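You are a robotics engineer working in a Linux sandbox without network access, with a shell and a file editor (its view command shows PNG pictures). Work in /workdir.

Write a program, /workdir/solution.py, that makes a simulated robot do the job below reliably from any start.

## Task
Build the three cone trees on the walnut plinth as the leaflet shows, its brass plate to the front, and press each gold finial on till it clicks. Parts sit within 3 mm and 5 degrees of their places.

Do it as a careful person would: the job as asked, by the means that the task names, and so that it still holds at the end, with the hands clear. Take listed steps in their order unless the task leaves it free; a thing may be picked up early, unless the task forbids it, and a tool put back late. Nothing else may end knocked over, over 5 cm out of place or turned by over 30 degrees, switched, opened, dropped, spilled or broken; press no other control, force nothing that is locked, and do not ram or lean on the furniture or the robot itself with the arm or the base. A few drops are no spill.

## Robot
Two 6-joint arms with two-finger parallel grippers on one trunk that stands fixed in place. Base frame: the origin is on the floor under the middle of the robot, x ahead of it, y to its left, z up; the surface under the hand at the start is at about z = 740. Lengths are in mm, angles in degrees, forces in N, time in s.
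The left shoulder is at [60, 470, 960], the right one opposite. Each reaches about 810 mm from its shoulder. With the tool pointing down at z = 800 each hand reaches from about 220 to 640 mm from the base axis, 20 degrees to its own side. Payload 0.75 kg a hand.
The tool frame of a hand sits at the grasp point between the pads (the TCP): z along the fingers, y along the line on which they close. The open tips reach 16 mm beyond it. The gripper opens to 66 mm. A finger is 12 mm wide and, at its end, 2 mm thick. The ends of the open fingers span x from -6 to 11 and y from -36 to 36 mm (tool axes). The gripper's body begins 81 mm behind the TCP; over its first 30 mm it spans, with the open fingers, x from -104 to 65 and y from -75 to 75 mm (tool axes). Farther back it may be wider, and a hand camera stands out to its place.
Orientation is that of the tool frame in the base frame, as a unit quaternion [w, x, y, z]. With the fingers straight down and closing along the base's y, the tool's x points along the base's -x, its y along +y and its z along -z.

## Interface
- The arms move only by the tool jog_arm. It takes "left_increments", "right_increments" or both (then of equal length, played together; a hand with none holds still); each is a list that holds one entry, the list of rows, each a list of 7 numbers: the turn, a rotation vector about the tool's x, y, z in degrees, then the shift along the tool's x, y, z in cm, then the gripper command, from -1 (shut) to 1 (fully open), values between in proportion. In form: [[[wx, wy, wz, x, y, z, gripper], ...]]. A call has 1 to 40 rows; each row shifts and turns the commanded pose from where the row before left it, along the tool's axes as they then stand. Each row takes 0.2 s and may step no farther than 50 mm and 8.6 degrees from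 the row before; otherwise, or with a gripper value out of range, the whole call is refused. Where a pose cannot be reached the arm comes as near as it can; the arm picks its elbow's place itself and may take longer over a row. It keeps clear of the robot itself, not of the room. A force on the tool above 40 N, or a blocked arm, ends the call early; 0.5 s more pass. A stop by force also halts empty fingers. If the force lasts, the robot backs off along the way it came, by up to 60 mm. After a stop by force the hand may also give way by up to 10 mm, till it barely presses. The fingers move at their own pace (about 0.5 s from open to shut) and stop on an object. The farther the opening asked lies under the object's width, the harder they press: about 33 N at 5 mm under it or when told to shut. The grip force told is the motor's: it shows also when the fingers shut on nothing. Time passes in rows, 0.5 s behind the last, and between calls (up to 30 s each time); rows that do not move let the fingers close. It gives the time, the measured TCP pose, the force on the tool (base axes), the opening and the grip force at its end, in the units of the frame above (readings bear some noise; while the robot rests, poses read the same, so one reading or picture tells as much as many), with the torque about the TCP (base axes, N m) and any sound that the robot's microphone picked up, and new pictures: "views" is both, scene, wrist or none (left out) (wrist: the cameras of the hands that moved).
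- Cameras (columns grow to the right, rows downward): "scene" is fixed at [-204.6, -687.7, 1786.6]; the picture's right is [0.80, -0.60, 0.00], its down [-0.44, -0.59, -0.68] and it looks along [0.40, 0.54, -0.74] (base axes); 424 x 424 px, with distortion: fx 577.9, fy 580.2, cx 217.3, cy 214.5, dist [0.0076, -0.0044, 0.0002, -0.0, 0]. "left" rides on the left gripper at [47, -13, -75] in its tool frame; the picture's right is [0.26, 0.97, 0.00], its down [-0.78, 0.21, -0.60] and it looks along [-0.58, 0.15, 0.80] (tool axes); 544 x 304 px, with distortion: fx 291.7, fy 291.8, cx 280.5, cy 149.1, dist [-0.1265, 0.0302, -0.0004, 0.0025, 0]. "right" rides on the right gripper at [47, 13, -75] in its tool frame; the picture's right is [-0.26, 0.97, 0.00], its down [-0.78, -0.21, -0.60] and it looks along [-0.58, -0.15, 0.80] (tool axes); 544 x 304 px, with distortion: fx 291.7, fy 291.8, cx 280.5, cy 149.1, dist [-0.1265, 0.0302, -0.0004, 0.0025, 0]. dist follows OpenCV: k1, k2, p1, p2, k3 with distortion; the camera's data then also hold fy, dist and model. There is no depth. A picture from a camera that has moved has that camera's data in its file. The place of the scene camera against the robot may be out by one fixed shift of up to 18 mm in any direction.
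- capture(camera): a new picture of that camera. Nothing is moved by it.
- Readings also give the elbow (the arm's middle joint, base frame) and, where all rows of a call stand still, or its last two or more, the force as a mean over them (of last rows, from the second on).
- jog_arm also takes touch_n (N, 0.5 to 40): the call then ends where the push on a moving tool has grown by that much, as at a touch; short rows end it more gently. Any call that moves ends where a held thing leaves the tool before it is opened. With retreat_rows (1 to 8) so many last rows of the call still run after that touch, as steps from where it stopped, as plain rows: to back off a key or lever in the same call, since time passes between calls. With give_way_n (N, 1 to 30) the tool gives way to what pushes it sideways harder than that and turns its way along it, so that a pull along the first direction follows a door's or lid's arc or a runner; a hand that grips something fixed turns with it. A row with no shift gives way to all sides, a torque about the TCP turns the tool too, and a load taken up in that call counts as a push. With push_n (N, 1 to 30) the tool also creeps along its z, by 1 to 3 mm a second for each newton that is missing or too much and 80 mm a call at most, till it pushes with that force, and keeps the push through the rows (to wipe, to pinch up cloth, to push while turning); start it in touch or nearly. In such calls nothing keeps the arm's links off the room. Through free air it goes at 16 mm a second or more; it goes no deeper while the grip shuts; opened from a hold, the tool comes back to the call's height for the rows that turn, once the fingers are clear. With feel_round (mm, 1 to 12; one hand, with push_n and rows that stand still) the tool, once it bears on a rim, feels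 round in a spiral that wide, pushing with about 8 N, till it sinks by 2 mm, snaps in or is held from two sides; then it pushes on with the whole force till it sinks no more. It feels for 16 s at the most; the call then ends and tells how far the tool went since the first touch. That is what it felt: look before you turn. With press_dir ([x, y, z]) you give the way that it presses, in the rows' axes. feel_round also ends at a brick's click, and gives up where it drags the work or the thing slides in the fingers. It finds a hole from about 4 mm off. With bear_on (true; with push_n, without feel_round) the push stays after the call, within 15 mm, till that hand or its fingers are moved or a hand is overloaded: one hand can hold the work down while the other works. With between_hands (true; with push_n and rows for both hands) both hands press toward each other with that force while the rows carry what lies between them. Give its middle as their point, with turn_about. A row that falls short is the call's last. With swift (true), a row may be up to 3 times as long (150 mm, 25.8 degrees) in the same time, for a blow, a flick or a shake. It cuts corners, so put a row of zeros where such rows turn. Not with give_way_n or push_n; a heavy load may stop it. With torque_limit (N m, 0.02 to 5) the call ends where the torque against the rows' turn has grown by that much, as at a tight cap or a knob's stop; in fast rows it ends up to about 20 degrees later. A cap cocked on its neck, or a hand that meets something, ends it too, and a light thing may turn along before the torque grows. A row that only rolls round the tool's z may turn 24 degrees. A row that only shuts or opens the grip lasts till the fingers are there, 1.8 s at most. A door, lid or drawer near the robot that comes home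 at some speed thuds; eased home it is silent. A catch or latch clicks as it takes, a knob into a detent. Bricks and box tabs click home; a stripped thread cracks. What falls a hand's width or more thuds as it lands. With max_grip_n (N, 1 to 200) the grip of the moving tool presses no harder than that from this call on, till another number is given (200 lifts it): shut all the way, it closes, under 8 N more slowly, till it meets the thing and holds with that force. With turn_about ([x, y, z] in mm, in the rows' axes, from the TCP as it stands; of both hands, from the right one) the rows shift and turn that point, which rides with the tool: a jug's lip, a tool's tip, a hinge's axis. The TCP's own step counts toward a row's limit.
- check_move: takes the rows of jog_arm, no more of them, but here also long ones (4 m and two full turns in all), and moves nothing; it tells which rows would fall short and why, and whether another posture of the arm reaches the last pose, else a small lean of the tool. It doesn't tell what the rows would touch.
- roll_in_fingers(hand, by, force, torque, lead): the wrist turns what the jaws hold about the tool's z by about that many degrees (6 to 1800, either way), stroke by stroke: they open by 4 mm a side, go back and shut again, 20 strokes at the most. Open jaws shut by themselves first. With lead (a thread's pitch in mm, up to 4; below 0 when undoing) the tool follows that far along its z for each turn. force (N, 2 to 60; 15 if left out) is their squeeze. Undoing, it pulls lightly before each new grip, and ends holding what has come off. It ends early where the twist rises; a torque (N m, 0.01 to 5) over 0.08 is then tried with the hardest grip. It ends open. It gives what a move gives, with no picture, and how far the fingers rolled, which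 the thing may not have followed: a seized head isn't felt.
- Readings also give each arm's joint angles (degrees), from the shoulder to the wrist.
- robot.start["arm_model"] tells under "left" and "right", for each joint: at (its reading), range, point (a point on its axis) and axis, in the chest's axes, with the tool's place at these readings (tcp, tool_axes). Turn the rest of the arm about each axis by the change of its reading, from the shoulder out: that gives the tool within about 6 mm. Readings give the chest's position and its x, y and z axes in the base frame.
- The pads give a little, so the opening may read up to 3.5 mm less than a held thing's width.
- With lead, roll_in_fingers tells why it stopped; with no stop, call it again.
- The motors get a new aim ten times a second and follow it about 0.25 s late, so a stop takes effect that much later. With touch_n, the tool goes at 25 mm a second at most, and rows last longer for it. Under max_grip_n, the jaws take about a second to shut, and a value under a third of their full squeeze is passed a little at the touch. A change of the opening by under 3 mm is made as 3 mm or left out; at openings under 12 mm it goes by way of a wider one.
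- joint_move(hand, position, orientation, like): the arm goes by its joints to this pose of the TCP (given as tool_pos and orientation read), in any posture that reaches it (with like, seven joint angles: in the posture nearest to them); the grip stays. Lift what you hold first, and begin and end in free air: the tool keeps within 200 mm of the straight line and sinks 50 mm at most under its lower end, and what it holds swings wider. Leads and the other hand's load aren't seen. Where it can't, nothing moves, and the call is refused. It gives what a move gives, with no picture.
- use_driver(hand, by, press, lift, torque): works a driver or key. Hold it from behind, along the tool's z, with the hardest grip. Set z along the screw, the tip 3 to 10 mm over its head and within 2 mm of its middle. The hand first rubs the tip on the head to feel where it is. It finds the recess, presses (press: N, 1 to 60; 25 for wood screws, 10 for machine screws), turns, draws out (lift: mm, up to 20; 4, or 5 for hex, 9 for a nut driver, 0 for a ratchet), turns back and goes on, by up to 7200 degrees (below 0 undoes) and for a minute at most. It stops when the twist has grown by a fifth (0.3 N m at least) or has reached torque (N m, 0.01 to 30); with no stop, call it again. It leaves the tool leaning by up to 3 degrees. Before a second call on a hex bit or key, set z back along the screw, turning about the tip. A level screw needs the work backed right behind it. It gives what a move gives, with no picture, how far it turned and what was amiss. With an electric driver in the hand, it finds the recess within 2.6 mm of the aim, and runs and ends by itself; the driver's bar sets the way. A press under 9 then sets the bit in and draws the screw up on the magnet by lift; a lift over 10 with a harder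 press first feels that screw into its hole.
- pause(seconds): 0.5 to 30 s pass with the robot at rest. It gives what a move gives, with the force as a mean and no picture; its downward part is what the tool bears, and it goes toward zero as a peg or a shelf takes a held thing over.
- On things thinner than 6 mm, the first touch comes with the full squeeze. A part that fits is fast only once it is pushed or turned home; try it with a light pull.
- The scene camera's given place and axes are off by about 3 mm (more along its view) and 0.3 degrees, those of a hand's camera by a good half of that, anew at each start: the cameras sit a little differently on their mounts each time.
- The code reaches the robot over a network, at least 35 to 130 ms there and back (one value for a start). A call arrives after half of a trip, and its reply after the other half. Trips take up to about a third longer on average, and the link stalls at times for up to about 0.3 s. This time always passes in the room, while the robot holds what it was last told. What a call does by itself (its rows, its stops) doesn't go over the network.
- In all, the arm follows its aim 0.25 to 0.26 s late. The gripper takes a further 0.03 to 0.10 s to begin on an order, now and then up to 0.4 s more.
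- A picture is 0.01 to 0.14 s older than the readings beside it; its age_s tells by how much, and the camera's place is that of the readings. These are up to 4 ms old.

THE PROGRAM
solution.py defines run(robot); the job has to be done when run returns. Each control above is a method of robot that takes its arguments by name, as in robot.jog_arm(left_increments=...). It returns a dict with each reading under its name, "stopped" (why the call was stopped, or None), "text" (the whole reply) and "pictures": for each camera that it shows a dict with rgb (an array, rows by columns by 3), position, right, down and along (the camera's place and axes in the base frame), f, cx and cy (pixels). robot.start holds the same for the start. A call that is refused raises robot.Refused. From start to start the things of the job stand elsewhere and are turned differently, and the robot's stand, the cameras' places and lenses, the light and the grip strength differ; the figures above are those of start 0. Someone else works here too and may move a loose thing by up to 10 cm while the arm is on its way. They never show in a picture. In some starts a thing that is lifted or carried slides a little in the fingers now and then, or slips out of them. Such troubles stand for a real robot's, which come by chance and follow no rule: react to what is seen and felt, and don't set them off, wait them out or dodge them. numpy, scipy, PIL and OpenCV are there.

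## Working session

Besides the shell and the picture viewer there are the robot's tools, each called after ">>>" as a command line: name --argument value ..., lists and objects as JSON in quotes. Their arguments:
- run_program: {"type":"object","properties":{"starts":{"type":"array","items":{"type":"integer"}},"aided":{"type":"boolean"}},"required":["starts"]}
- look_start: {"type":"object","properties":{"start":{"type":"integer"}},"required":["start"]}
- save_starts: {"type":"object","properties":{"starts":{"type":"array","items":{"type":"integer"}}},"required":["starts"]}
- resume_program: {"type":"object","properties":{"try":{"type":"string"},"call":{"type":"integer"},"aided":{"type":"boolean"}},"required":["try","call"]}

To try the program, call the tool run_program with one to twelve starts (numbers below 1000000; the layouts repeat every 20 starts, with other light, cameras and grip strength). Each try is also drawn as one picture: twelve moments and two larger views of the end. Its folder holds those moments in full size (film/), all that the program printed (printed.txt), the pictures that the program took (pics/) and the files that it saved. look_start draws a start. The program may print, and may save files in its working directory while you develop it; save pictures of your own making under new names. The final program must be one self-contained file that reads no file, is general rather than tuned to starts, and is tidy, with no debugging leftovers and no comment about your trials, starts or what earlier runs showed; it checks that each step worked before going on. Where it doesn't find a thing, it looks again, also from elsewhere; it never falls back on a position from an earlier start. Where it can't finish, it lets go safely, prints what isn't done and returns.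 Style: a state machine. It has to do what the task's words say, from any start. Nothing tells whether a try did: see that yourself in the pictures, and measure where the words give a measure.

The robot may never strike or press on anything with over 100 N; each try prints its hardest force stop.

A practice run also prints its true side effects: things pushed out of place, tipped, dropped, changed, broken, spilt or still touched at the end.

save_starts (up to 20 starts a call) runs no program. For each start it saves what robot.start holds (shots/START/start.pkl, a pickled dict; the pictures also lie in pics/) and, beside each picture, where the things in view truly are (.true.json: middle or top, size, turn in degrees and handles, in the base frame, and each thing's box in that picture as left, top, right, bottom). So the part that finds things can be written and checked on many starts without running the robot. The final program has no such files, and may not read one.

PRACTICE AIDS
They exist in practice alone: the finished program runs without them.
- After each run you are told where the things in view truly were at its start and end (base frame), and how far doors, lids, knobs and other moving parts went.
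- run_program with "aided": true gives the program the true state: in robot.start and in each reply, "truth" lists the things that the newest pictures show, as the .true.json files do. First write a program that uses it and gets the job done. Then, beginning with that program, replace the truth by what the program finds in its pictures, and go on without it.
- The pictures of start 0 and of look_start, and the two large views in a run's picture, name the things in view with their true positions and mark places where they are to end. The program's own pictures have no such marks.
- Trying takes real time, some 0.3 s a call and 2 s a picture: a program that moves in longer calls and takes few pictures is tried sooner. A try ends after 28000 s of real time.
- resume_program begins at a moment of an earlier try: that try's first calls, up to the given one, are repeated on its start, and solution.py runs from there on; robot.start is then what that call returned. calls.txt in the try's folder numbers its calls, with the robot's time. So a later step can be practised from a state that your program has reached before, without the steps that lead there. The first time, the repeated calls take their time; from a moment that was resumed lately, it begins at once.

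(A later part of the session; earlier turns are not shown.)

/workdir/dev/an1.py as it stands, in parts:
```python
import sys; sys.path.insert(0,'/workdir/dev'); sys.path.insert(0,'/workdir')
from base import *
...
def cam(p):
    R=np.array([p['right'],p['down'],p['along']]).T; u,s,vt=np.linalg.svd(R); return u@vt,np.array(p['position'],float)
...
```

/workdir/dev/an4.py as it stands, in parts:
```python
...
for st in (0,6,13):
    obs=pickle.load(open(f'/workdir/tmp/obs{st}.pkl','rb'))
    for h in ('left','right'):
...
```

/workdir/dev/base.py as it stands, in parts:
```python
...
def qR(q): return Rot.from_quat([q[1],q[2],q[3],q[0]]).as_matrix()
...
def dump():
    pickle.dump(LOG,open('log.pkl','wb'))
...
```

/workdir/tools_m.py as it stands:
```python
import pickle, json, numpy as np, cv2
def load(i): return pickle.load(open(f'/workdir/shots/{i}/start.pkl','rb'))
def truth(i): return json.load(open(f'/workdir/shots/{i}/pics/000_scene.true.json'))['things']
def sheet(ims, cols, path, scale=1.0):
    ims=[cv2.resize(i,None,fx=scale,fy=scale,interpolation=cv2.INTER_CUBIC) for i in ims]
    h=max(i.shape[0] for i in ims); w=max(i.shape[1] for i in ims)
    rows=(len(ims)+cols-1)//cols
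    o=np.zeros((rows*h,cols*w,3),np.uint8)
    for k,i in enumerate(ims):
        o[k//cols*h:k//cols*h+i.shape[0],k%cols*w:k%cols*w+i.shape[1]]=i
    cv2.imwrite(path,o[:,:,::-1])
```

View /workdir/tmp/a.png

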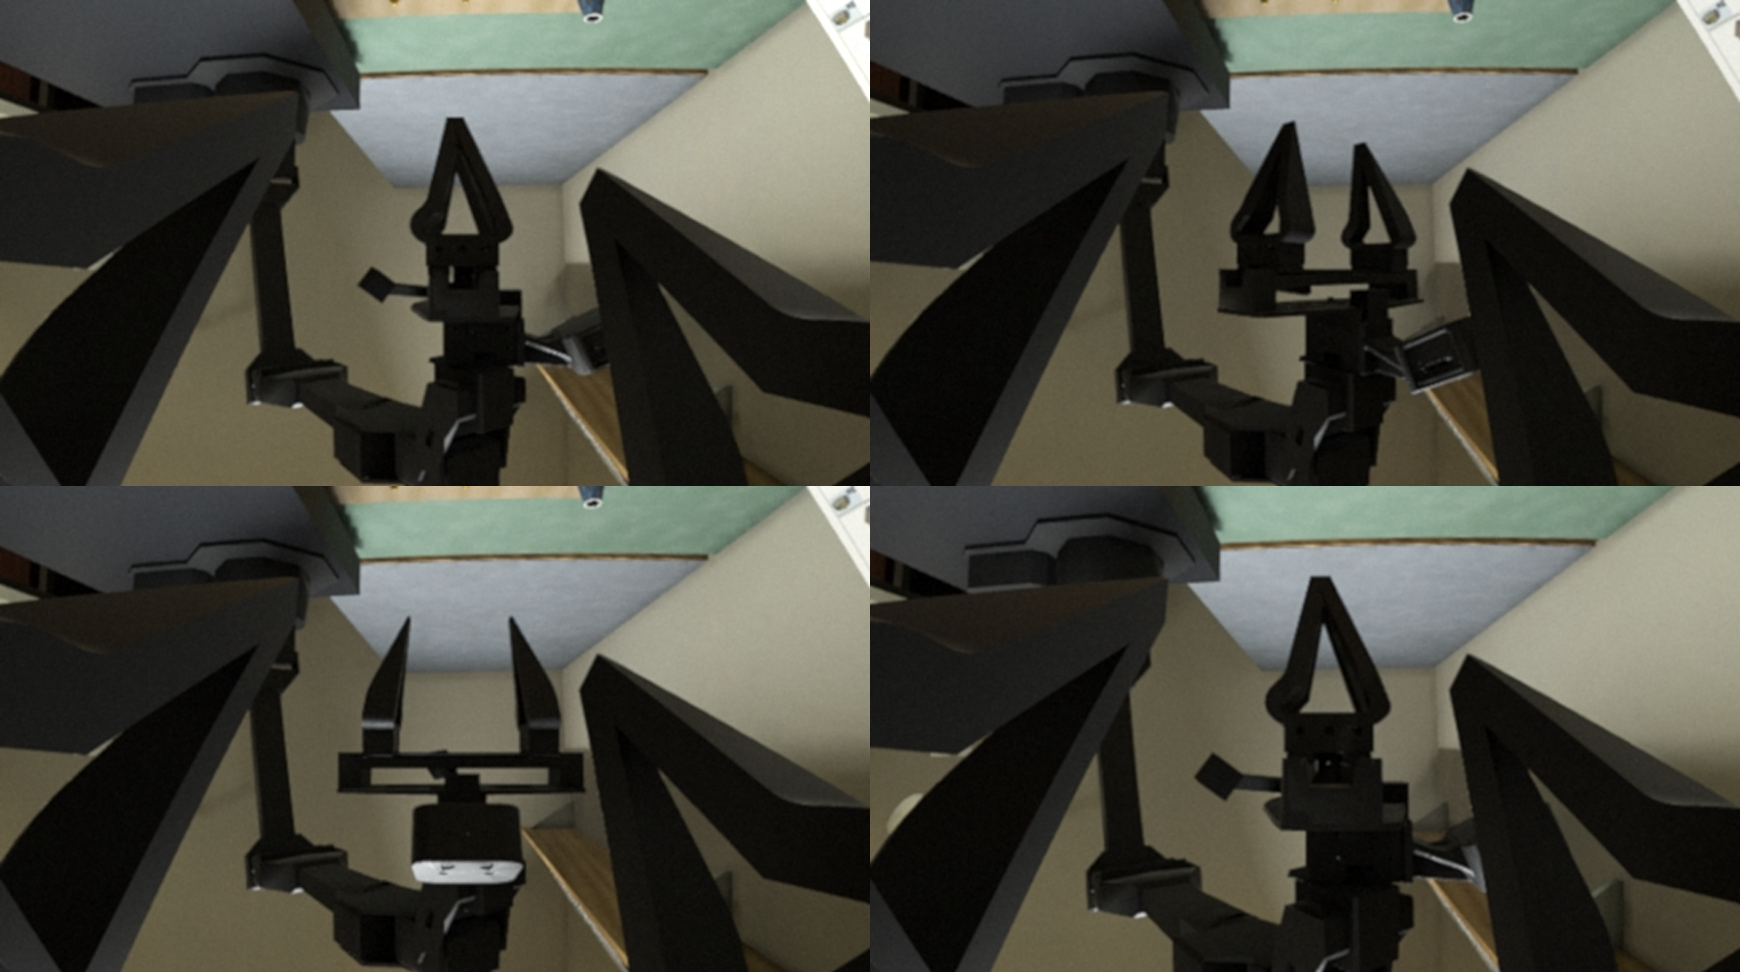

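View /workdir/tmp/b.png

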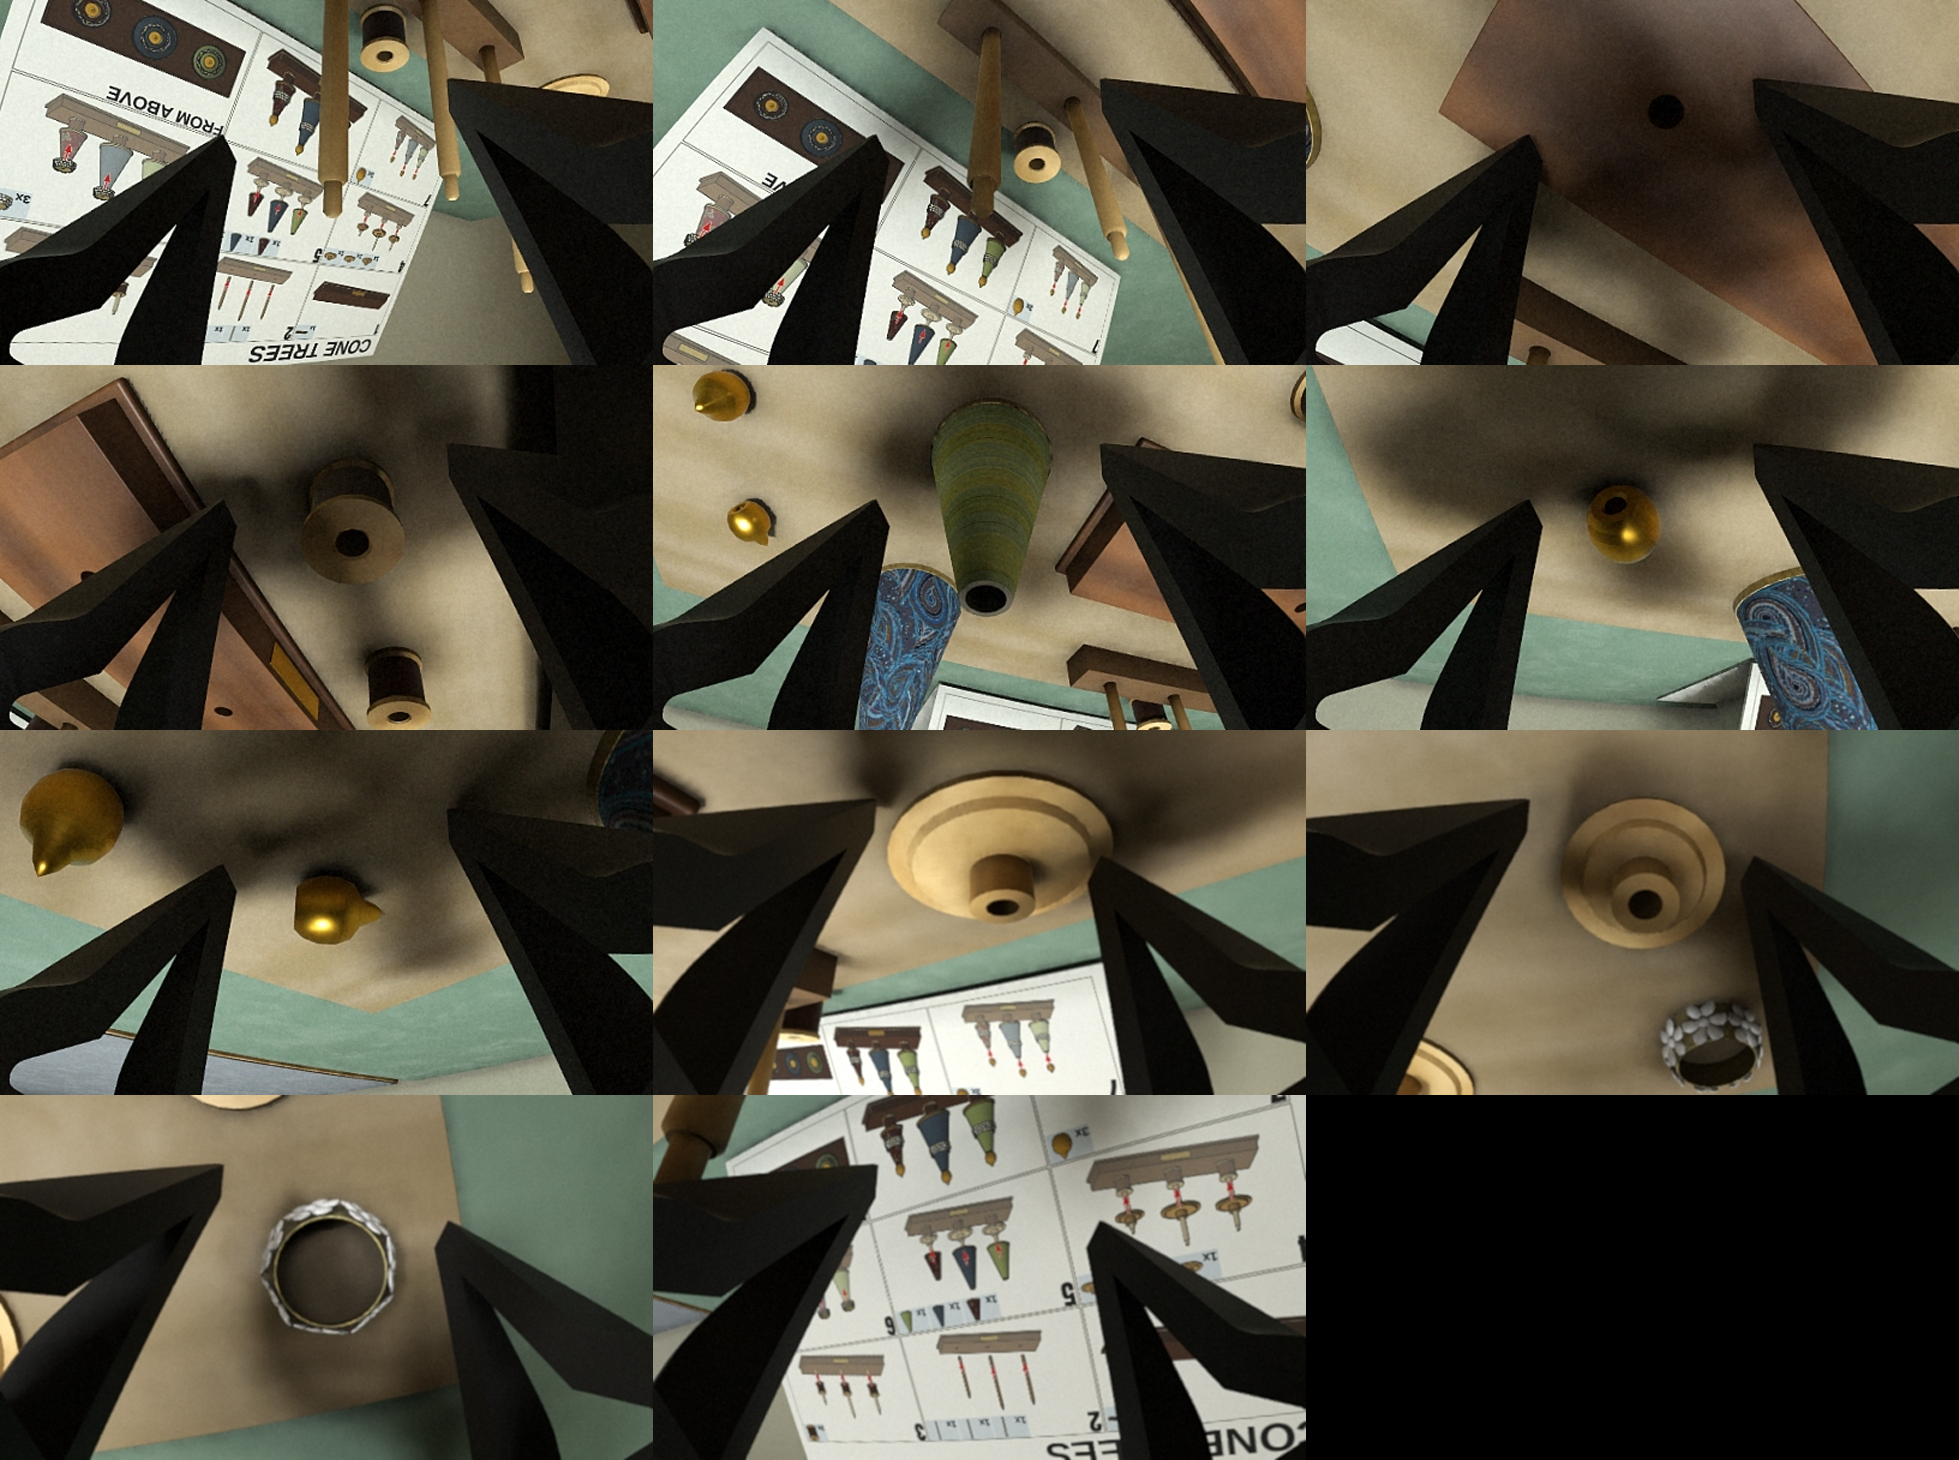

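```bash
cd /workdir
mkdir -p src; cat > src/10_geometry.py <<'E'
import numpy as np
import cv2
from scipy.spatial import ConvexHull
from scipy.spatial.transform import Rotation

UP = np.array([0.0, 0.0, 1.0])


# ----------------------------------------------------------------------------- geometry

def turn(vector):
    """Rotation matrix of a rotation vector in degrees."""
    return Rotation.from_rotvec(np.radians(vector)).as_matrix()


def turn_of(matrix):
    """Rotation vector, in degrees, of a rotation matrix."""
    return np.degrees(Rotation.from_matrix(matrix).as_rotvec())


def about(axis, degrees):
    """Rotation matrices about a coordinate axis (0, 1 or 2)."""
    a = np.radians(np.asarray(degrees, float))
    i, j = (axis + 1) % 3, (axis + 2) % 3
    m = np.zeros(a.shape + (3, 3))
    m[..., axis, axis] = 1
    m[..., i, i] = m[..., j, j] = np.cos(a)
    m[..., j, i] = np.sin(a)
    m[..., i, j] = -np.sin(a)
    return m


def unit(v):
    return v / (np.linalg.norm(v, axis=-1, keepdims=True) + 1e-12)


def angle_between(a, b):
    return float(np.degrees(np.arccos(np.clip(unit(a) @ unit(b), -1, 1))))


def frame_of(axis):
    """A rotation whose z is the given axis."""
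    x = np.cross([0.0, 1.0, 0.0], axis) if abs(axis[1]) < 0.9 else np.cross(axis, UP)
    x = unit(x)
    return np.column_stack([x, np.cross(axis, x), axis])


def heading(degrees):
    a = np.radians(degrees)
    return np.stack([np.cos(a), np.sin(a), np.zeros_like(a)], -1)


def attitude(azimuth, lean):
    """Tool pointing down, then leant by `lean` so that the fingers point toward `azimuth`."""
    return about(2, azimuth) @ about(1, 180.0 - np.asarray(lean, float))


class Solid:
    """A convex body, given by its corners."""

    def __init__(self, corners):
        hull = ConvexHull(np.asarray(corners, float))
        self.corners = hull.points[hull.vertices]
        self.planes = np.unique(np.round(hull.equations, 5), axis=0)

    def distance(self, points):
        """Signed distance of points, never overestimated."""
        return (points @ self.planes[:, :3].T + self.planes[:, 3]).max(-1)

    def blocks(self, eye, points, grow=0.0):
        """Which of the sight lines from eye to the points pass through the body."""
        start = self.planes[:, :3] @ eye + self.planes[:, 3] - grow
        rate = (points - eye) @ self.planes[:, :3].T
        t = -start / np.where(np.abs(rate) < 1e-9, 1e-9, rate)
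        enter = np.where(rate < 0, t, 0.0).max(-1)
        leave = np.where(rate >= 0, t, 1.0).min(-1)
        return np.maximum(enter, 0.0) < np.minimum(leave, 1.0)


def box(xs, ys, zs):
    return np.array([[x, y, z] for x in xs for y in ys for z in zs], float)
E
cat > src/20_arm.py <<'E'


# ----------------------------------------------------------------------------- the arms

UPPER_ARM = np.array([59.55, 0.0, 300.0])
FOREARM = 300.0
WRIST_TO_TCP = 199.7
JOINT_LOW = np.array([-150.0, -95.0, 14.0, -115.0, 16.0, -168.0])
JOINT_HIGH = np.array([150.0, 66.0, 160.0, 115.0, 118.0, 168.0])
# What a calibration holds: joint offsets, shift and tilt of the shoulder, turn and shift of
# the camera on its mount, and the sag of the wrist under the gripper's weight.
CAL_START = np.array([0.0] * 17 + [0.3])
CAL_SPREAD = np.array([1, .5, .5, 3, 2, 3, 5, 5, 8, .3, .3, .15, .15, .15, 1.3, 1.3, 1.3, .15])


class Kinematics:
    """One arm: where its motors say the tool is, and where it truly is once calibrated."""

    def __init__(self, side):
        self.side = side
        self.shoulder = np.array([60.0, -470.0 * side, 960.0])
        self.cal = CAL_START.copy()

    def chain(self, q):
        """Elbow, wrist, forearm frame and tool rotation for joint angles."""
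        s = self.side
        upper = about(2, s * q[..., 0]) @ about(1, q[..., 1])
        elbow = self.shoulder + upper @ UPPER_ARM
        fore = upper @ about(1, q[..., 2]) @ about(2, s * q[..., 3])
        tool = fore @ about(1, q[..., 4]) @ about(2, s * q[..., 5])
        return elbow, elbow + FOREARM * fore[..., 2], fore, tool

    def read_pose(self, q):
        _, wrist, _, tool = self.chain(q)
        return tool, wrist + WRIST_TO_TCP * tool[..., 2]

    def read_joints(self, rot, pos):
        """Inverse of read_pose; NaN where the pose is out of reach."""
        w = pos - WRIST_TO_TCP * rot[..., 2] - self.shoulder
        d, a, b = np.linalg.norm(w, axis=-1), np.linalg.norm(UPPER_ARM), FOREARM
        azimuth = np.degrees(np.arctan2(w[..., 1], w[..., 0]))
        slope = np.degrees(np.arctan2(np.hypot(w[..., 0], w[..., 1]), w[..., 2]))
        with np.errstate(invalid="ignore"):
            upper = slope - np.degrees(np.arccos((a * a + d * d - b * b) / (2 * a * d)))
            fore = slope + np.degrees(np.arccos((b * b + d * d - a * a) / (2 * b * d)))
        upper = upper - np.degrees(np.arctan2(UPPER_ARM[0], UPPER_ARM[2]))
        m = np.swapaxes(about(2, azimuth) @ about(1, fore), -1, -2) @ rot
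        roll = np.degrees(np.arctan2(m[..., 1, 2], m[..., 0, 2]))
        pitch = np.degrees(np.arccos(np.clip(m[..., 2, 2], -1, 1)))
        spin = np.degrees(np.arctan2(m[..., 2, 1], -m[..., 2, 0]))
        s = self.side
        return np.stack([s * azimuth, upper, fore - upper, s * roll, pitch, s * spin], -1)

    def joint_errors(self, q, cal):
        _, _, fore, tool = self.chain(q)
        moment = np.cross(tool @ np.array([-0.16, 0.0, 0.72]), -UP)
        axes = np.stack([self.side * fore[..., 2], fore[..., 1], self.side * tool[..., 2]], -2)
        sag = cal[17] * (axes @ moment[..., None])[..., 0]
        return cal[:6] + np.concatenate([np.zeros_like(sag), sag], -1)

    def pose(self, q, cal=None):
        """True rotation and position of the tool."""
        cal = self.cal if cal is None else cal
        rot, pos = self.read_pose(q + self.joint_errors(q, cal))
        tilt = about(0, cal[9]) @ about(1, cal[10])
        return tilt @ rot, (pos - self.shoulder) @ tilt.T + self.shoulder + cal[6:9]

    def joints(self, rot, pos):
        """Inverse of pose; NaN where the pose is out of reach or near a joint's limit."""
        tilt = about(0, self.cal[9]) @ about(1, self.cal[10])
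        pos = (pos - self.shoulder - self.cal[6:9]) @ tilt + self.shoulder
        q = self.read_joints(tilt.T @ rot, pos)
        q = q - self.joint_errors(q - self.cal[:6], self.cal)
        allowed = ((q > JOINT_LOW) & (q < JOINT_HIGH)).all(-1)
        return np.where(allowed[..., None], q, np.nan)

    def camera(self, q, mount, cal=None):
        """True rotation and position of the camera whose given mount is (rotation, position)."""
        cal = self.cal if cal is None else cal
        rot, pos = self.pose(q, cal)
        return rot @ mount[0] @ turn(cal[11:14]), pos + rot @ (mount[1] + cal[14:17])
E
cat > tmp/t.py <<'E'
import pickle,glob
exec(open('src/10_geometry.py').read()+open('src/20_arm.py').read())
np.set_printoptions(precision=3,suppress=True,linewidth=160)
import sys; sys.path.insert(0,'dev')
from an1 import qR,cam
for st in (0,6):
  L=pickle.load(open(f'runs/004_start{st}/log.pkl','rb'))
  for h,s in (('left',-1),('right',1)):
    K=Kinematics(s); M=[];D=[];E=[]
    for tag,c,r in L:
        if tag=='v' and c[0]==h:
            Rt,pt=qR(r[h+'_orientation']),np.array(r[h+'_tool_pos']); R,C=cam(r['pictures'][h])
            M.append(np.r_[turn_of(Rt.T@R),Rt.T@(C-pt)]); q=K.read_joints(Rt,pt); D.append(q-np.delete(r[h+'_joint angles'],2)); E.append(K.chain(q)[0]-r[h+'_elbow'])
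    print(st,h,np.mean(M,0),np.std(M,0)); print('   dq',np.mean(D,0),np.std(D,0),'elbow',np.mean(E,0),np.std(E,0), 'chest',r['chest position'])
E
python3 tmp/t.py
```

```text
0 left [-31.18 -24.01  72.43  46.5  -12.7  -74.05] [0.05 0.06 0.04 0.16 0.14 0.15]Traceback (most recent call last):
  File "/workdir/tmp/t.py", line 14, in <module>
    print(st,h,np.mean(M,0),np.std(M,0)); print('   dq',np.mean(D,0),np.std(D,0),'elbow',np.mean(E,0),np.std(E,0), 'chest',r['chest position'])
                                                                                                                           ~^^^^^^^^^^^^^^^^^^
KeyError: 'chest position'
```

```bash
cd /workdir; sed -i "s/, 'chest',r\['chest position'\])/)/; s/^np.set_printoptions.*//; s/^for st in (0,6):/np.set_printoptions(precision=3,suppress=True,linewidth=160)\nfor st in (0,6):/" tmp/t.py; python3 tmp/t.py
```

```text
0 left [-31.179 -24.011  72.432  46.498 -12.703 -74.052] [0.046 0.058 0.044 0.159 0.141 0.149]
   dq [ 0.012 -0.005  0.012  0.001 -0.032  0.043] [0.035 0.039 0.07  0.053 0.068 0.053] elbow [ 0.044  0.013 -0.07 ] [0.324 0.284 0.254]
0 right [-25.675 -33.394 100.789  46.621  13.399 -74.744] [0.062 0.051 0.046 0.141 0.154 0.175]
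   dq [-0.005 -0.005  0.005  0.025 -0.03   0.04 ] [0.044 0.065 0.098 0.063 0.081 0.076] elbow [-0.111  0.04  -0.1  ] [0.472 0.349 0.303]
6 left [-31.054 -23.991  72.429  46.379 -12.791 -74.121] [0.061 0.089 0.055 0.154 0.123 0.198]
   dq [ 0.001 -0.042  0.056 -0.006 -0.063  0.054] [0.03  0.055 0.1   0.054 0.091 0.077] elbow [-0.066  0.112 -0.015] [0.317 0.354 0.399]
6 right [-25.656 -33.267 100.833  46.573  13.382 -74.796] [0.079 0.055 0.053 0.191 0.189 0.151]
   dq [-0.008 -0.014  0.018  0.002 -0.039  0.031] [0.041 0.044 0.041 0.067 0.057 0.076] elbow [-0.012  0.053 -0.005] [0.314 0.273 0.362]
```

```bash
cd /workdir; cat > src/30_view.py <<'E'


# ----------------------------------------------------------------------------- pictures

def sample(image, uv):
    """Bilinear look-up of an image at pixel positions of any shape."""
    flat = uv.reshape(-1, 2).astype(np.float32)
    count = len(flat)
    padded = np.zeros((count // 1024 + 1, 1024, 2), np.float32)
    padded.reshape(-1, 2)[:count] = flat
    out = cv2.remap(image, padded, None, cv2.INTER_LINEAR, borderMode=cv2.BORDER_REPLICATE)
    return out.reshape((-1,) + image.shape[2:])[:count].reshape(uv.shape[:-1] + image.shape[2:])


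class View:
    """A picture with the place of its camera and of the grippers that may hide things in it."""

    def __init__(self, picture):
        self.rgb = np.ascontiguousarray(picture["rgb"])
        self.size = np.array(self.rgb.shape[1::-1], float)
        self.focal = np.array([picture["f"], picture.get("fy", picture["f"])], float)
        self.centre = np.array([picture["cx"], picture["cy"]], float)
        self.dist = np.array(picture.get("dist", np.zeros(5)), float)
        axes = np.column_stack([picture["right"], picture["down"], picture["along"]])
        self.rot = Rotation.from_matrix(axes).as_matrix()
        self.eye = np.array(picture["position"], float)
        self.screens = []
        self.smooth = cv2.GaussianBlur(self.rgb.astype(np.float32), (0, 0), 0.7)
        self.level = cv2.GaussianBlur(self.smooth.mean(2), (0, 0), 2.5) + 25.0

    def pixels(self, local):
        """Pixels of points given in the camera's axes; far outside for points it cannot see."""
        z = np.maximum(local[..., 2], 1e-3)
        x, y = np.clip(local[..., 0] / z, -1.6, 1.6), np.clip(local[..., 1] / z, -1.6, 1.6)
        k1, k2, p1, p2, k3 = self.dist
        r = x * x + y * y
        gain = 1 + r * (k1 + r * (k2 + r * k3))
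        u = x * gain + 2 * p1 * x * y + p2 * (r + 2 * x * x)
        v = y * gain + 2 * p2 * x * y + p1 * (r + 2 * y * y)
        uv = np.stack([u, v], -1) * self.focal + self.centre
        return np.where(local[..., 2:] > 5, uv, -1e4)

    def project(self, points):
        return self.pixels((points - self.eye) @ self.rot)

    def rays(self, uv):
        matrix = np.array([[self.focal[0], 0, self.centre[0]], [0, self.focal[1], self.centre[1]], [0, 0, 1]])
        xy = cv2.undistortPoints(np.asarray(uv, float).reshape(-1, 1, 2), matrix, self.dist)[:, 0]
        return unit(np.column_stack([xy, np.ones(len(xy))])) @ self.rot.T

    def on_level(self, uv, height):
        """Where the pixels' rays meet a level plane."""
        rays = self.rays(uv)
        return self.eye + rays * ((height - self.eye[2]) / np.minimum(rays[:, 2], -1e-3))[:, None]

    def inside(self, uv, border=3.0):
        return ((uv >= border) & (uv <= self.size - 1 - border)).all(-1)

    def sees(self, points, border=3.0):
        """Which points lie in the picture with no gripper before them."""
        seen = self.inside(self.project(points), border)
        for rot, pos, solids in self.screens:
            eye, local = (self.eye - pos) @ rot, (points - pos) @ rot
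            for solid in solids:
                seen &= ~solid.blocks(eye, local, 0.8)
        return seen
E
cat > src/35_shape.py <<'E'


# ----------------------------------------------------------------------------- turned shapes

class Shape:
    """A part turned about its z axis. The profile (radius, height) runs anticlockwise."""

    GRID = 0.25

    def __init__(self, profile, smooth=()):
        self.profile = np.array(profile, float)
        self.smooth = set(smooth)
        self.radius, self.height = self.profile.max(0)
        step = np.roll(self.profile, -1, 0) - self.profile
        self.normals = unit(np.column_stack([step[:, 1], -step[:, 0]]))
        cells = np.ceil(np.array([self.radius, self.height]) / self.GRID).astype(int) + 5
        mask = np.zeros(cells[::-1], np.uint8)
        cv2.fillPoly(mask, [np.round(self.profile / self.GRID + [0, 2]).astype(np.int32)], 1)
        self.filled = cv2.erode(mask, np.ones((3, 3), np.uint8)) > 0

    def unhidden(self, points, eye):
        """Which points of its surface the shape itself leaves in sight."""
        steps = np.arange(0.7, min(2.5 * self.radius + 15, 90), 0.9)
        walk = points[:, None] + unit(eye - points)[:, None] * steps[:, None]
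        rows, cols = self.filled.shape
        r = np.minimum(np.hypot(walk[..., 0], walk[..., 1]) / self.GRID + 0.5, cols - 1).astype(int)
        z = np.clip(walk[..., 2] / self.GRID + 2.5, 0, rows - 1).astype(int)
        return ~self.filled[z, r].any(1)

    def edges(self, eye, spacing):
        """Points, tangents and curve numbers of the rims and outlines seen from the eye."""
        reach, bearing = np.hypot(eye[0], eye[1]) + 1e-9, np.degrees(np.arctan2(eye[1], eye[0]))
        points, tangents, curves = [], [], []
        count = len(self.profile)
        for i, (r, z) in enumerate(self.profile):
            r2, z2 = self.profile[(i + 1) % count]
            if r > 0:
                n = int(np.clip(2 * np.pi * r / spacing, 16, 64))
                around = heading(bearing + (np.arange(n) + 0.5) * 360 / n)
                if i in self.smooth:
                    facing = self.normals[[i - 1, i]] @ [around @ eye - r, np.full(n, eye[2] - z)]
                    around = around[facing[0] * facing[1] < 0]
                points.append(r * around + z * UP)
                tangents.append(np.cross(UP, around))
                curves.append(np.full(len(around), i))
            nr, nz = self.normals[i]
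            cosine = (r - nz * (eye[2] - z) / nr) / reach if nr > 0.05 else 2.0
            if abs(cosine) < 1:
                n = int(np.clip(np.hypot(r2 - r, z2 - z) / spacing, 1, 40))
                t = ((np.arange(n) + 0.5) / n)[:, None]
                for k, sign in enumerate((1, -1)):
                    out = heading(bearing + sign * np.degrees(np.arccos(cosine)))
                    a, b = r * out + z * UP, r2 * out + z2 * UP
                    points.append(a + t * (b - a))
                    tangents.append(np.tile(unit(b - a), (n, 1)))
                    curves.append(np.full(n, (k + 1) * count + i))
        points, tangents, curves = map(np.concatenate, (points, tangents, curves))
        keep = self.unhidden(points, eye)
        return points[keep], tangents[keep], curves[keep]
E
cat > dev/geo.py <<'E'
import pickle,glob,sys
sys.path.insert(0,'/workdir'); sys.path.insert(0,'/workdir/dev')
for f in ('10_geometry','20_arm','30_view','35_shape'): exec(open(f'/workdir/src/{f}.py').read())
from scipy.optimize import least_squares
from tools_m import sheet
np.set_printoptions(precision=2,suppress=True,linewidth=160)
def qR(q): return Rotation.from_quat([q[1],q[2],q[3],q[0]]).as_matrix()
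SIDE={'left':-1,'right':1}
def calib(st):
    obs=pickle.load(open(f'/workdir/tmp/obs{st}.pkl','rb')); out={}
    for h in SIDE:
        K=Kinematics(SIDE[h]); O=[b for b in obs if b['h']==h]
        mr=Rotation.from_matrix([b['Rt'].T@b['R'] for b in O]).mean().as_matrix(); mp=np.mean([b['Rt'].T@(b['C']-b['pt']) for b in O],0)
        Q=[];P=[];U=[]
        for b in O:
            Rt=b['R']@mr.T; q=K.read_joints(Rt,b['C']-Rt@mp)
            for o in b['o']: Q.append(q);P.append(o[0]);U.append(o[1])
        Q,P,U=map(np.array,(Q,P,U)); V=View(dict(O[0]['p'],rgb=np.zeros((304,544,3),'u1')))
        def f(c):
            R,C=K.camera(Q,(mr,mp),c); return np.r_[(V.pixels(np.einsum('ni,nij->nj',P-C,R))-U).ravel()/.25,(c-CAL_START)/CAL_SPREAD]
        s=least_squares(f,CAL_START,loss='soft_l1'); K.cal=s.x; K.mount=(mr,mp); out[h]=K
    return out
def mkview(K,p):
    V=View(p); Rt=V.rot@K.mount[0].T; V.q=K.read_joints(Rt,V.eye-Rt@K.mount[1]); V.rot,V.eye=K.camera(V.q,K.mount); return V
def crop(V,P,half,pts,out=460,gain=True,cols=None):
    c=V.project(np.array(P,float)); s=V.focal[0]/((np.array(P)-V.eye)@V.rot)[2]; w=half*s; z=out/(2*w)
    M=np.array([[z,0,out/2-z*c[0]],[0,z,out/2-z*c[1]]]); im=cv2.warpAffine(V.rgb,M,(out,out),flags=cv2.INTER_CUBIC)
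    if gain: im=np.clip((im/max(np.percentile(im,97),1))**.8*235,0,255).astype('u1')
    for k,p in enumerate(V.project(pts) if len(pts) else []):
        u=M@[*p,1]
        if abs(u).max()<5000: cv2.circle(im,(int(u[0]*8),int(u[1]*8)),9,(0,255,255) if cols is None else cols[k],-1,cv2.LINE_AA,3)
    return im
def draw(V,S,pos,axis=UP,P=None,half=None,sp=2):
    F=frame_of(np.array(axis,float)); pos=np.array(pos,float); e,_,_=S.edges((V.eye-pos)@F,sp)
    return crop(V,pos+F[:,2]*S.height/2 if P is None else P,half or max(S.radius,S.height/2)*1.25,pos+e@F.T)
E
cat > tmp/t.py <<'E'
exec(open('dev/geo.py').read())
K=calib(0); pickle.dump({h:(k.cal,k.mount) for h,k in K.items()},open('tmp/cal0.pkl','wb'))
for h in K: print(K[h].cal)
L=pickle.load(open('runs/005_start0/log.pkl','rb'))
V=[mkview(K[c[0]],r['pictures'][c[0]]) for tag,c,r in L[1:] if r.get('pictures')][4:]
rod=Shape([(0,0),(5,0),(5,159),(3.2,159),(3.2,170),(2,171.5),(0,171.5)])
spool=Shape([(5.5,0),(17,0),(17,3),(15,3),(15,31),(17,31),(17,34),(5.5,34)])
def disc(R): return Shape([(5.5,0),(R,0),(R,3),(R-6,3),(R-7,7),(11,7),(11,20),(5.5,20)])
cone=Shape([(30,0),(32.5,0),(32.5,3),(31.3,3),(8,100),(6,100)])
collar=Shape([(22.5,0),(24,0),(19.5,20),(18,20)])
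fin=Shape([(3.2,0),(7.5,0),(11.2,7),(11.2,12),(9,18),(4,22),(0,30),(0,10),(3.2,10)],smooth=(2,3,4,5))
ims=[draw(V[0],rod,[490,-80,746],P=[490,-80,905],half=18,sp=1),draw(V[3],spool,[246,-101,746]),draw(V[4],cone,[347,-242,746],half=50),draw(V[6],fin,[355,-380,746],sp=1),
 draw(V[7],disc(39.5),[481,213,746]),draw(V[8],disc(29.5),[392,371,746]),draw(V[9],collar,[484,386,746]),draw(V[8],collar,[484,386,746])]
sheet(ims,4,'tmp/a.png')
E
python3 tmp/t.py
```

```text
[ 0.84 -0.03  0.43 -2.77  0.35  0.93  3.24 -2.14  2.52  0.01 -0.01  0.03  0.08  0.04 -0.1   1.5  -0.45  0.31]
[ 0.3   0.43  0.36 -1.11 -0.38  0.89  0.35  1.15  1.83  0.02 -0.48  0.03  0.04  0.04  1.61 -0.39  1.24  0.16]
```

View /workdir/tmp/a.png

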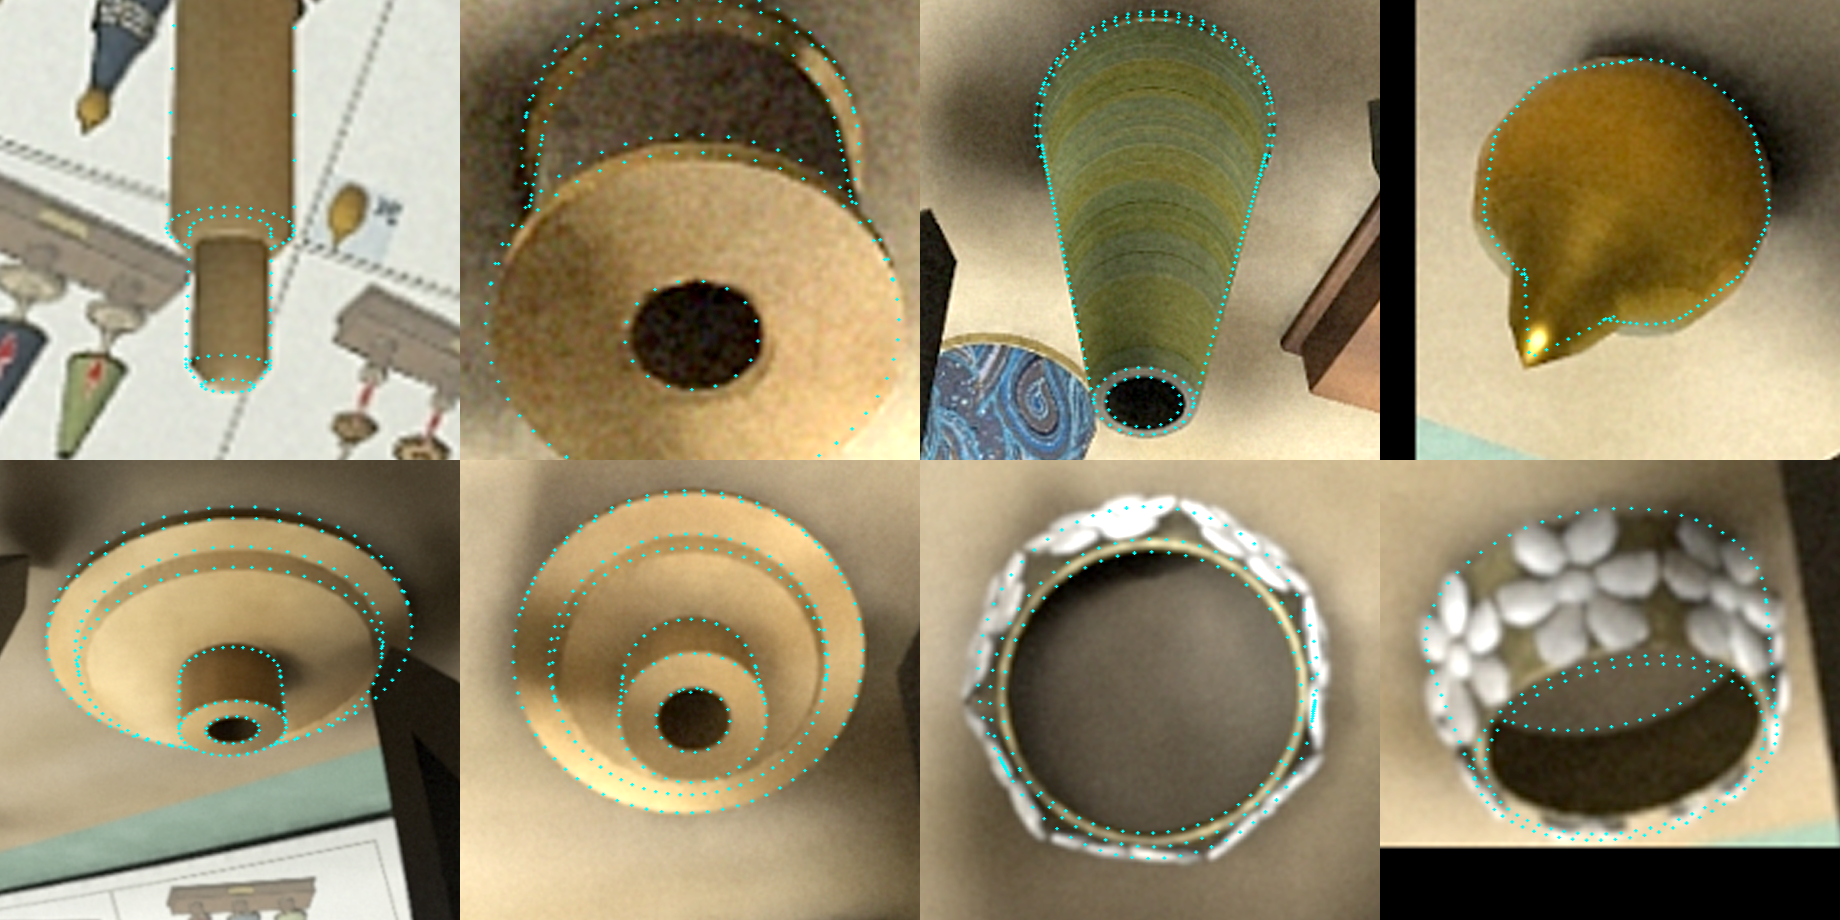

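```bash
cd /workdir; cat > src/40_fit.py <<'E'


# ----------------------------------------------------------------------------- fitting edges

class Pose:
    """Where a turned part is: the middle of its foot, and its axis."""

    def __init__(self, foot, axis=UP):
        self.foot = np.array(foot, float)
        self.axis = unit(np.array(axis, float))

    def at(self, height):
        return self.foot + height * self.axis

    def moved(self, rot, pos):
        return Pose(rot @ self.foot + pos, rot @ self.axis)

    def within(self, rot, pos):
        return Pose((self.foot - pos) @ rot, self.axis @ rot)

    def stepped(self, step, pivot):
        """Shifted by step[:3] and turned by step[3:] (degrees) about the point at that height."""
        axis = turn(step[3:]) @ self.axis
        return Pose(self.at(pivot) + step[:3] - pivot * axis, axis)


class Trace:
    """The picture's edges across the curves of a model."""

    def __init__(self, view, points, tangents, pivot, window):
        uv = view.project(points)
        along = unit(view.project(points + 0.05 * tangents) - uv)
        across = along[:, ::-1] * [1, -1]
        shift = np.stack([((view.project(points + 0.05 * e) - uv) * across).sum(1) for e in np.eye(3)], 1) / 0.05
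        self.jacobian = np.hstack([shift, np.radians(np.cross(points - pivot, shift))])
        self.offsets = np.arange(-np.ceil(window), np.ceil(window) + 0.1, 0.5)
        reach = np.arange(-np.ceil(window) - 1, np.ceil(window) + 1.1, 0.5)
        line = uv[:, None] + reach[:, None] * across[:, None]
        before, on, after = (sample(view.smooth, line + k * along[:, None]) for k in (-1.0, 0.0, 1.0))
        mean = (before + on + after) / 3
        slope = np.linalg.norm(mean[:, 2:] - mean[:, :-2], axis=-1)
        aslant = np.linalg.norm(after - before, axis=-1)[:, 1:-1] / 2
        contrast = np.maximum(slope - 1.3 * aslant, 0)[:, 1:-1] / sample(view.level, line[:, 2:-2])
        self.strength = contrast ** 2 / (contrast ** 2 + 0.07 ** 2)
        low, mid, high = slope[:, :-2], slope[:, 1:-1], slope[:, 2:]
        self.peaks = np.where((mid >= low) & (mid > high), self.strength, 0.0)
        self.peak_at = self.offsets + np.clip(0.25 * (high - low) / np.maximum(2 * mid - low - high, 1e-6), -0.3, 0.3)

    def scores(self, steps):
        """Summed edge strength for each trial step of the model."""
        index = np.rint((steps @ self.jacobian.T - self.offsets[0]) * 2).astype(int)
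        padded = np.pad(self.strength, ((0, 0), (1, 1)))
        return padded[np.arange(len(padded)), np.clip(index + 1, 0, padded.shape[1] - 1)].sum(1)

    def pulls(self, step, sigma):
        """For each point the likeliest edge's offset, and its weight."""
        likely = self.peaks * np.exp(-0.5 * ((self.peak_at - (self.jacobian @ step)[:, None]) / sigma) ** 2)
        rows, best = np.arange(len(likely)), likely.argmax(1)
        return self.peak_at[rows, best], likely[rows, best]


def visible_edges(view, shape, pose, spacing_px=2.5):
    """The shape's edge points and tangents in the room that the view should show."""
    frame = frame_of(pose.axis)
    distance = np.linalg.norm(pose.at(shape.height / 2) - view.eye)
    points, tangents, curves = shape.edges((view.eye - pose.foot) @ frame, spacing_px * distance / view.focal[0])
    points, tangents = points @ frame.T + pose.foot, tangents @ frame.T
    keep = view.sees(points)
    return points[keep], tangents[keep], curves[keep]
E
cat > tmp/t.py <<'E'
exec(open('dev/geo.py').read()); exec(open('src/40_fit.py').read())
KK={st:calib(st) for st in (0,6,13)}
views=[]
for st,run in ((0,'004_start0'),(6,'004_start6'),(13,'004_start13'),(0,'005_start0')):
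    L=pickle.load(open(f'runs/{run}/log.pkl','rb'))
    for tag,c,r in L[1:-1]:
        if tag=='v' and r.get('pictures'):
            V=mkview(KK[st][c[0]],r['pictures'][c[0]]); V.truth=r['truth']; V.st=st; V.run=run; V.h=c[0]; del V.level; V.level=cv2.GaussianBlur(V.smooth.mean(2), (0, 0), 2.5) + 25.0
            views.append(V)
pickle.dump([(V.st,V.run,V.h,V.rot,V.eye,V.rgb,V.truth,dict(f=V.focal[0],fy=V.focal[1],cx=V.centre[0],cy=V.centre[1],dist=V.dist)) for V in views],open('tmp/views.pkl','wb'))
def disc(R): return [(5.3,0),(R,0),(R,3),(R-6,3),(R-7.5,7),(11,7),(11,20),(5.3,20)]
def cone(R,H): return [(R-2.5,0),(R,0),(R,3),(R-1.2,3),(8,H),(6.2,H)]
def rod(H): return [(0,0),(5,0),(5,H-13),(3.1,H-13),(3.1,H-1.8),(1.8,H),(0,H)]
P={'wooden spool':[(5.3,0),(17,0),(17,3),(15,3),(15,31),(17,31),(17,34),(5.3,34)],'small disc':disc(29.5),'medium disc':disc(34.5),'large disc':disc(39.5),
'brocade tree cone':cone(27.5,80),'striped tree cone':cone(32.5,100),'paisley tree cone':cone(37.5,120),'daisy collar':[(23.5,0),(25,0),(20.3,20),(18.8,20)],
'gold finial':[(3.2,0),(7.5,0),(11.2,6),(11.4,11),(9,18),(4,23),(0,30.5),(0,10),(3.2,10)],'medium rod':rod(171.5),'short rod':rod(151.5)}
for name,prof in P.items():
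    prof=np.array(prof,float); p0=prof.copy(); n=len(prof)
    for it in range(3):
        S=Shape(prof,smooth=(2,3,4,5) if 'finial' in name else ()); H=np.eye(2*n)*4.; g=H@(p0-prof).ravel(); cnt=np.zeros(3*n)
        for V in views:
            for t in V.truth:
                if t['name']!=name or t['tilt']: continue
                pose=Pose([*t['centre'][:2],746])
                if not V.inside(V.project(pose.at(S.height/2))): continue
                pts,tg,cv_=visible_edges(V,S,pose)
                if len(pts)<20: continue
                T=Trace(V,pts,tg,pose.foot,3); J=T.jacobian[:,:3]; st=np.zeros(6); Pr=np.diag([4,4,20.])
                for sg in (1.5,1,.7):
                    o,w=T.pulls(st,sg); st[:3]=np.linalg.solve((J.T*w)@J+Pr,J.T@(w*o))
                if w.mean()<.35: continue
                loc=pts-pose.foot; rad=unit(loc*[1,1,0]); A=np.zeros((len(pts),2*n)); i=cv_%n; j=(i+1)%n
                tt=np.where(cv_<n,0,(loc[:,2]-prof[i,1])/(prof[j,1]-prof[i,1]+1e-9)); ar=np.arange(len(pts))
                for k,ww in ((i,1-tt),(j,tt)): A[ar,2*k]+=ww*(J*rad).sum(1); A[ar,2*k+1]+=ww*J[:,2]
                B=np.linalg.solve((J.T*w)@J+Pr,(J.T*w)@A); A2=A-J@B
                H+=(A2.T*w)@A2; g+=A2.T@(w*(o-J@st[:3])); np.add.at(cnt,cv_,w)
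        prof=np.maximum(prof+np.linalg.solve(H,g).reshape(-1,2),0)
    print(name,' '.join(f'({r:.1f},{z:.1f})' for r,z in prof))
E
time python3 tmp/t.py
```

```text
wooden spool (5.6,0.0) (16.7,0.0) (16.5,2.4) (14.8,5.6) (15.8,32.3) (17.1,34.1) (17.1,34.2) (5.3,33.5)
small disc (5.6,0.0) (29.3,2.6) (29.5,3.2) (23.4,3.4) (21.9,8.6) (11.1,6.5) (11.0,20.0) (5.1,20.0)
medium disc (6.2,0.0) (33.7,0.2) (34.4,3.1) (28.2,3.2) (27.4,8.8) (11.1,6.5) (10.9,19.9) (5.0,19.9)
large disc (5.1,0.0) (38.3,1.5) (39.1,3.3) (33.1,3.6) (31.9,8.4) (11.0,6.4) (11.0,20.1) (5.0,20.1)
brocade tree cone (25.4,0.1) (27.1,0.0) (26.5,4.5) (26.4,4.3) (8.7,79.7) (5.9,79.8)
striped tree cone (30.5,0.1) (32.9,0.1) (32.9,0.2) (31.7,3.9) (8.6,100.6) (6.0,100.7)
paisley tree cone (35.0,0.0) (36.9,0.0) (37.0,0.0) (36.0,5.0) (8.6,120.4) (5.9,120.6)
daisy collar (22.7,0.2) (24.7,2.3) (20.0,21.0) (18.2,17.6)
gold finial (3.2,0.0) (8.1,0.5) (11.1,5.7) (11.5,11.3) (9.6,18.1) (4.6,23.1) (0.1,30.6) (0.0,10.0) (3.2,10.0)
medium rod (0.0,0.0) (4.8,0.1) (4.9,159.1) (3.5,158.8) (2.8,170.4) (2.0,171.5) (0.0,171.5)
short rod (0.0,0.0) (5.0,0.0) (4.9,139.3) (4.1,139.2) (2.5,150.8) (2.0,151.5) (0.0,151.5)
real	0m12.146s
user	0m11.105s
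sys	0m0.853s
```

```bash
cd /workdir; cat >> dev/geo.py <<'E'
def loadviews():
    out=[]
    for st,run,h,rot,eye,rgb,truth,p in pickle.load(open('/workdir/tmp/views.pkl','rb')):
        V=View(dict(p,rgb=rgb,right=rot[:,0],down=rot[:,1],along=rot[:,2],position=eye)); V.st,V.run,V.h,V.truth=st,run,h,truth; out.append(V)
    return out
def ortho(views,z,xr,yr,res=1.):
    xs=np.arange(xr[1],xr[0],-res); ys=np.arange(yr[1],yr[0],-res); P=np.stack([*np.meshgrid(xs,ys,indexing='ij'),np.full((len(xs),len(ys)),z)],-1); st=[]
    for V in views:
        uv=V.project(P); im=sample(V.rgb,uv).astype('f4'); im[~V.inside(uv)|(im.max(-1)<30)]=np.nan; st.append(im)
    import warnings; warnings.simplefilter('ignore')
    im=np.nan_to_num(np.nanmedian(st,0)).astype('u1').copy()
    for x in range(int(xr[0])//50*50,int(xr[1]),50): r=int((xr[1]-x)/res); cv2.line(im,(0,r),(12,r),(255,255,0)); cv2.putText(im,str(x),(14,r+4),0,.4,(255,255,0))
    for y in range(int(yr[0])//50*50,int(yr[1]),50): c=int((yr[1]-y)/res); cv2.line(im,(c,0),(c,12),(255,255,0)); cv2.putText(im,str(y),(c-12,24),0,.4,(255,255,0))
    return im
E
cat > tmp/t2.py <<'E'
exec(open('dev/geo.py').read())
Vs=[V for V in loadviews() if V.run=='004_start0']
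sheet([ortho(Vs[::2],746,(150,700),(-500,550),.75)],1,'tmp/a.png')
sheet([ortho(Vs,z,(300,530),(-170,150),.5) for z in (768,772,776)],3,'tmp/b.png')
E
python3 tmp/t2.py
```

```text
(no output)
```

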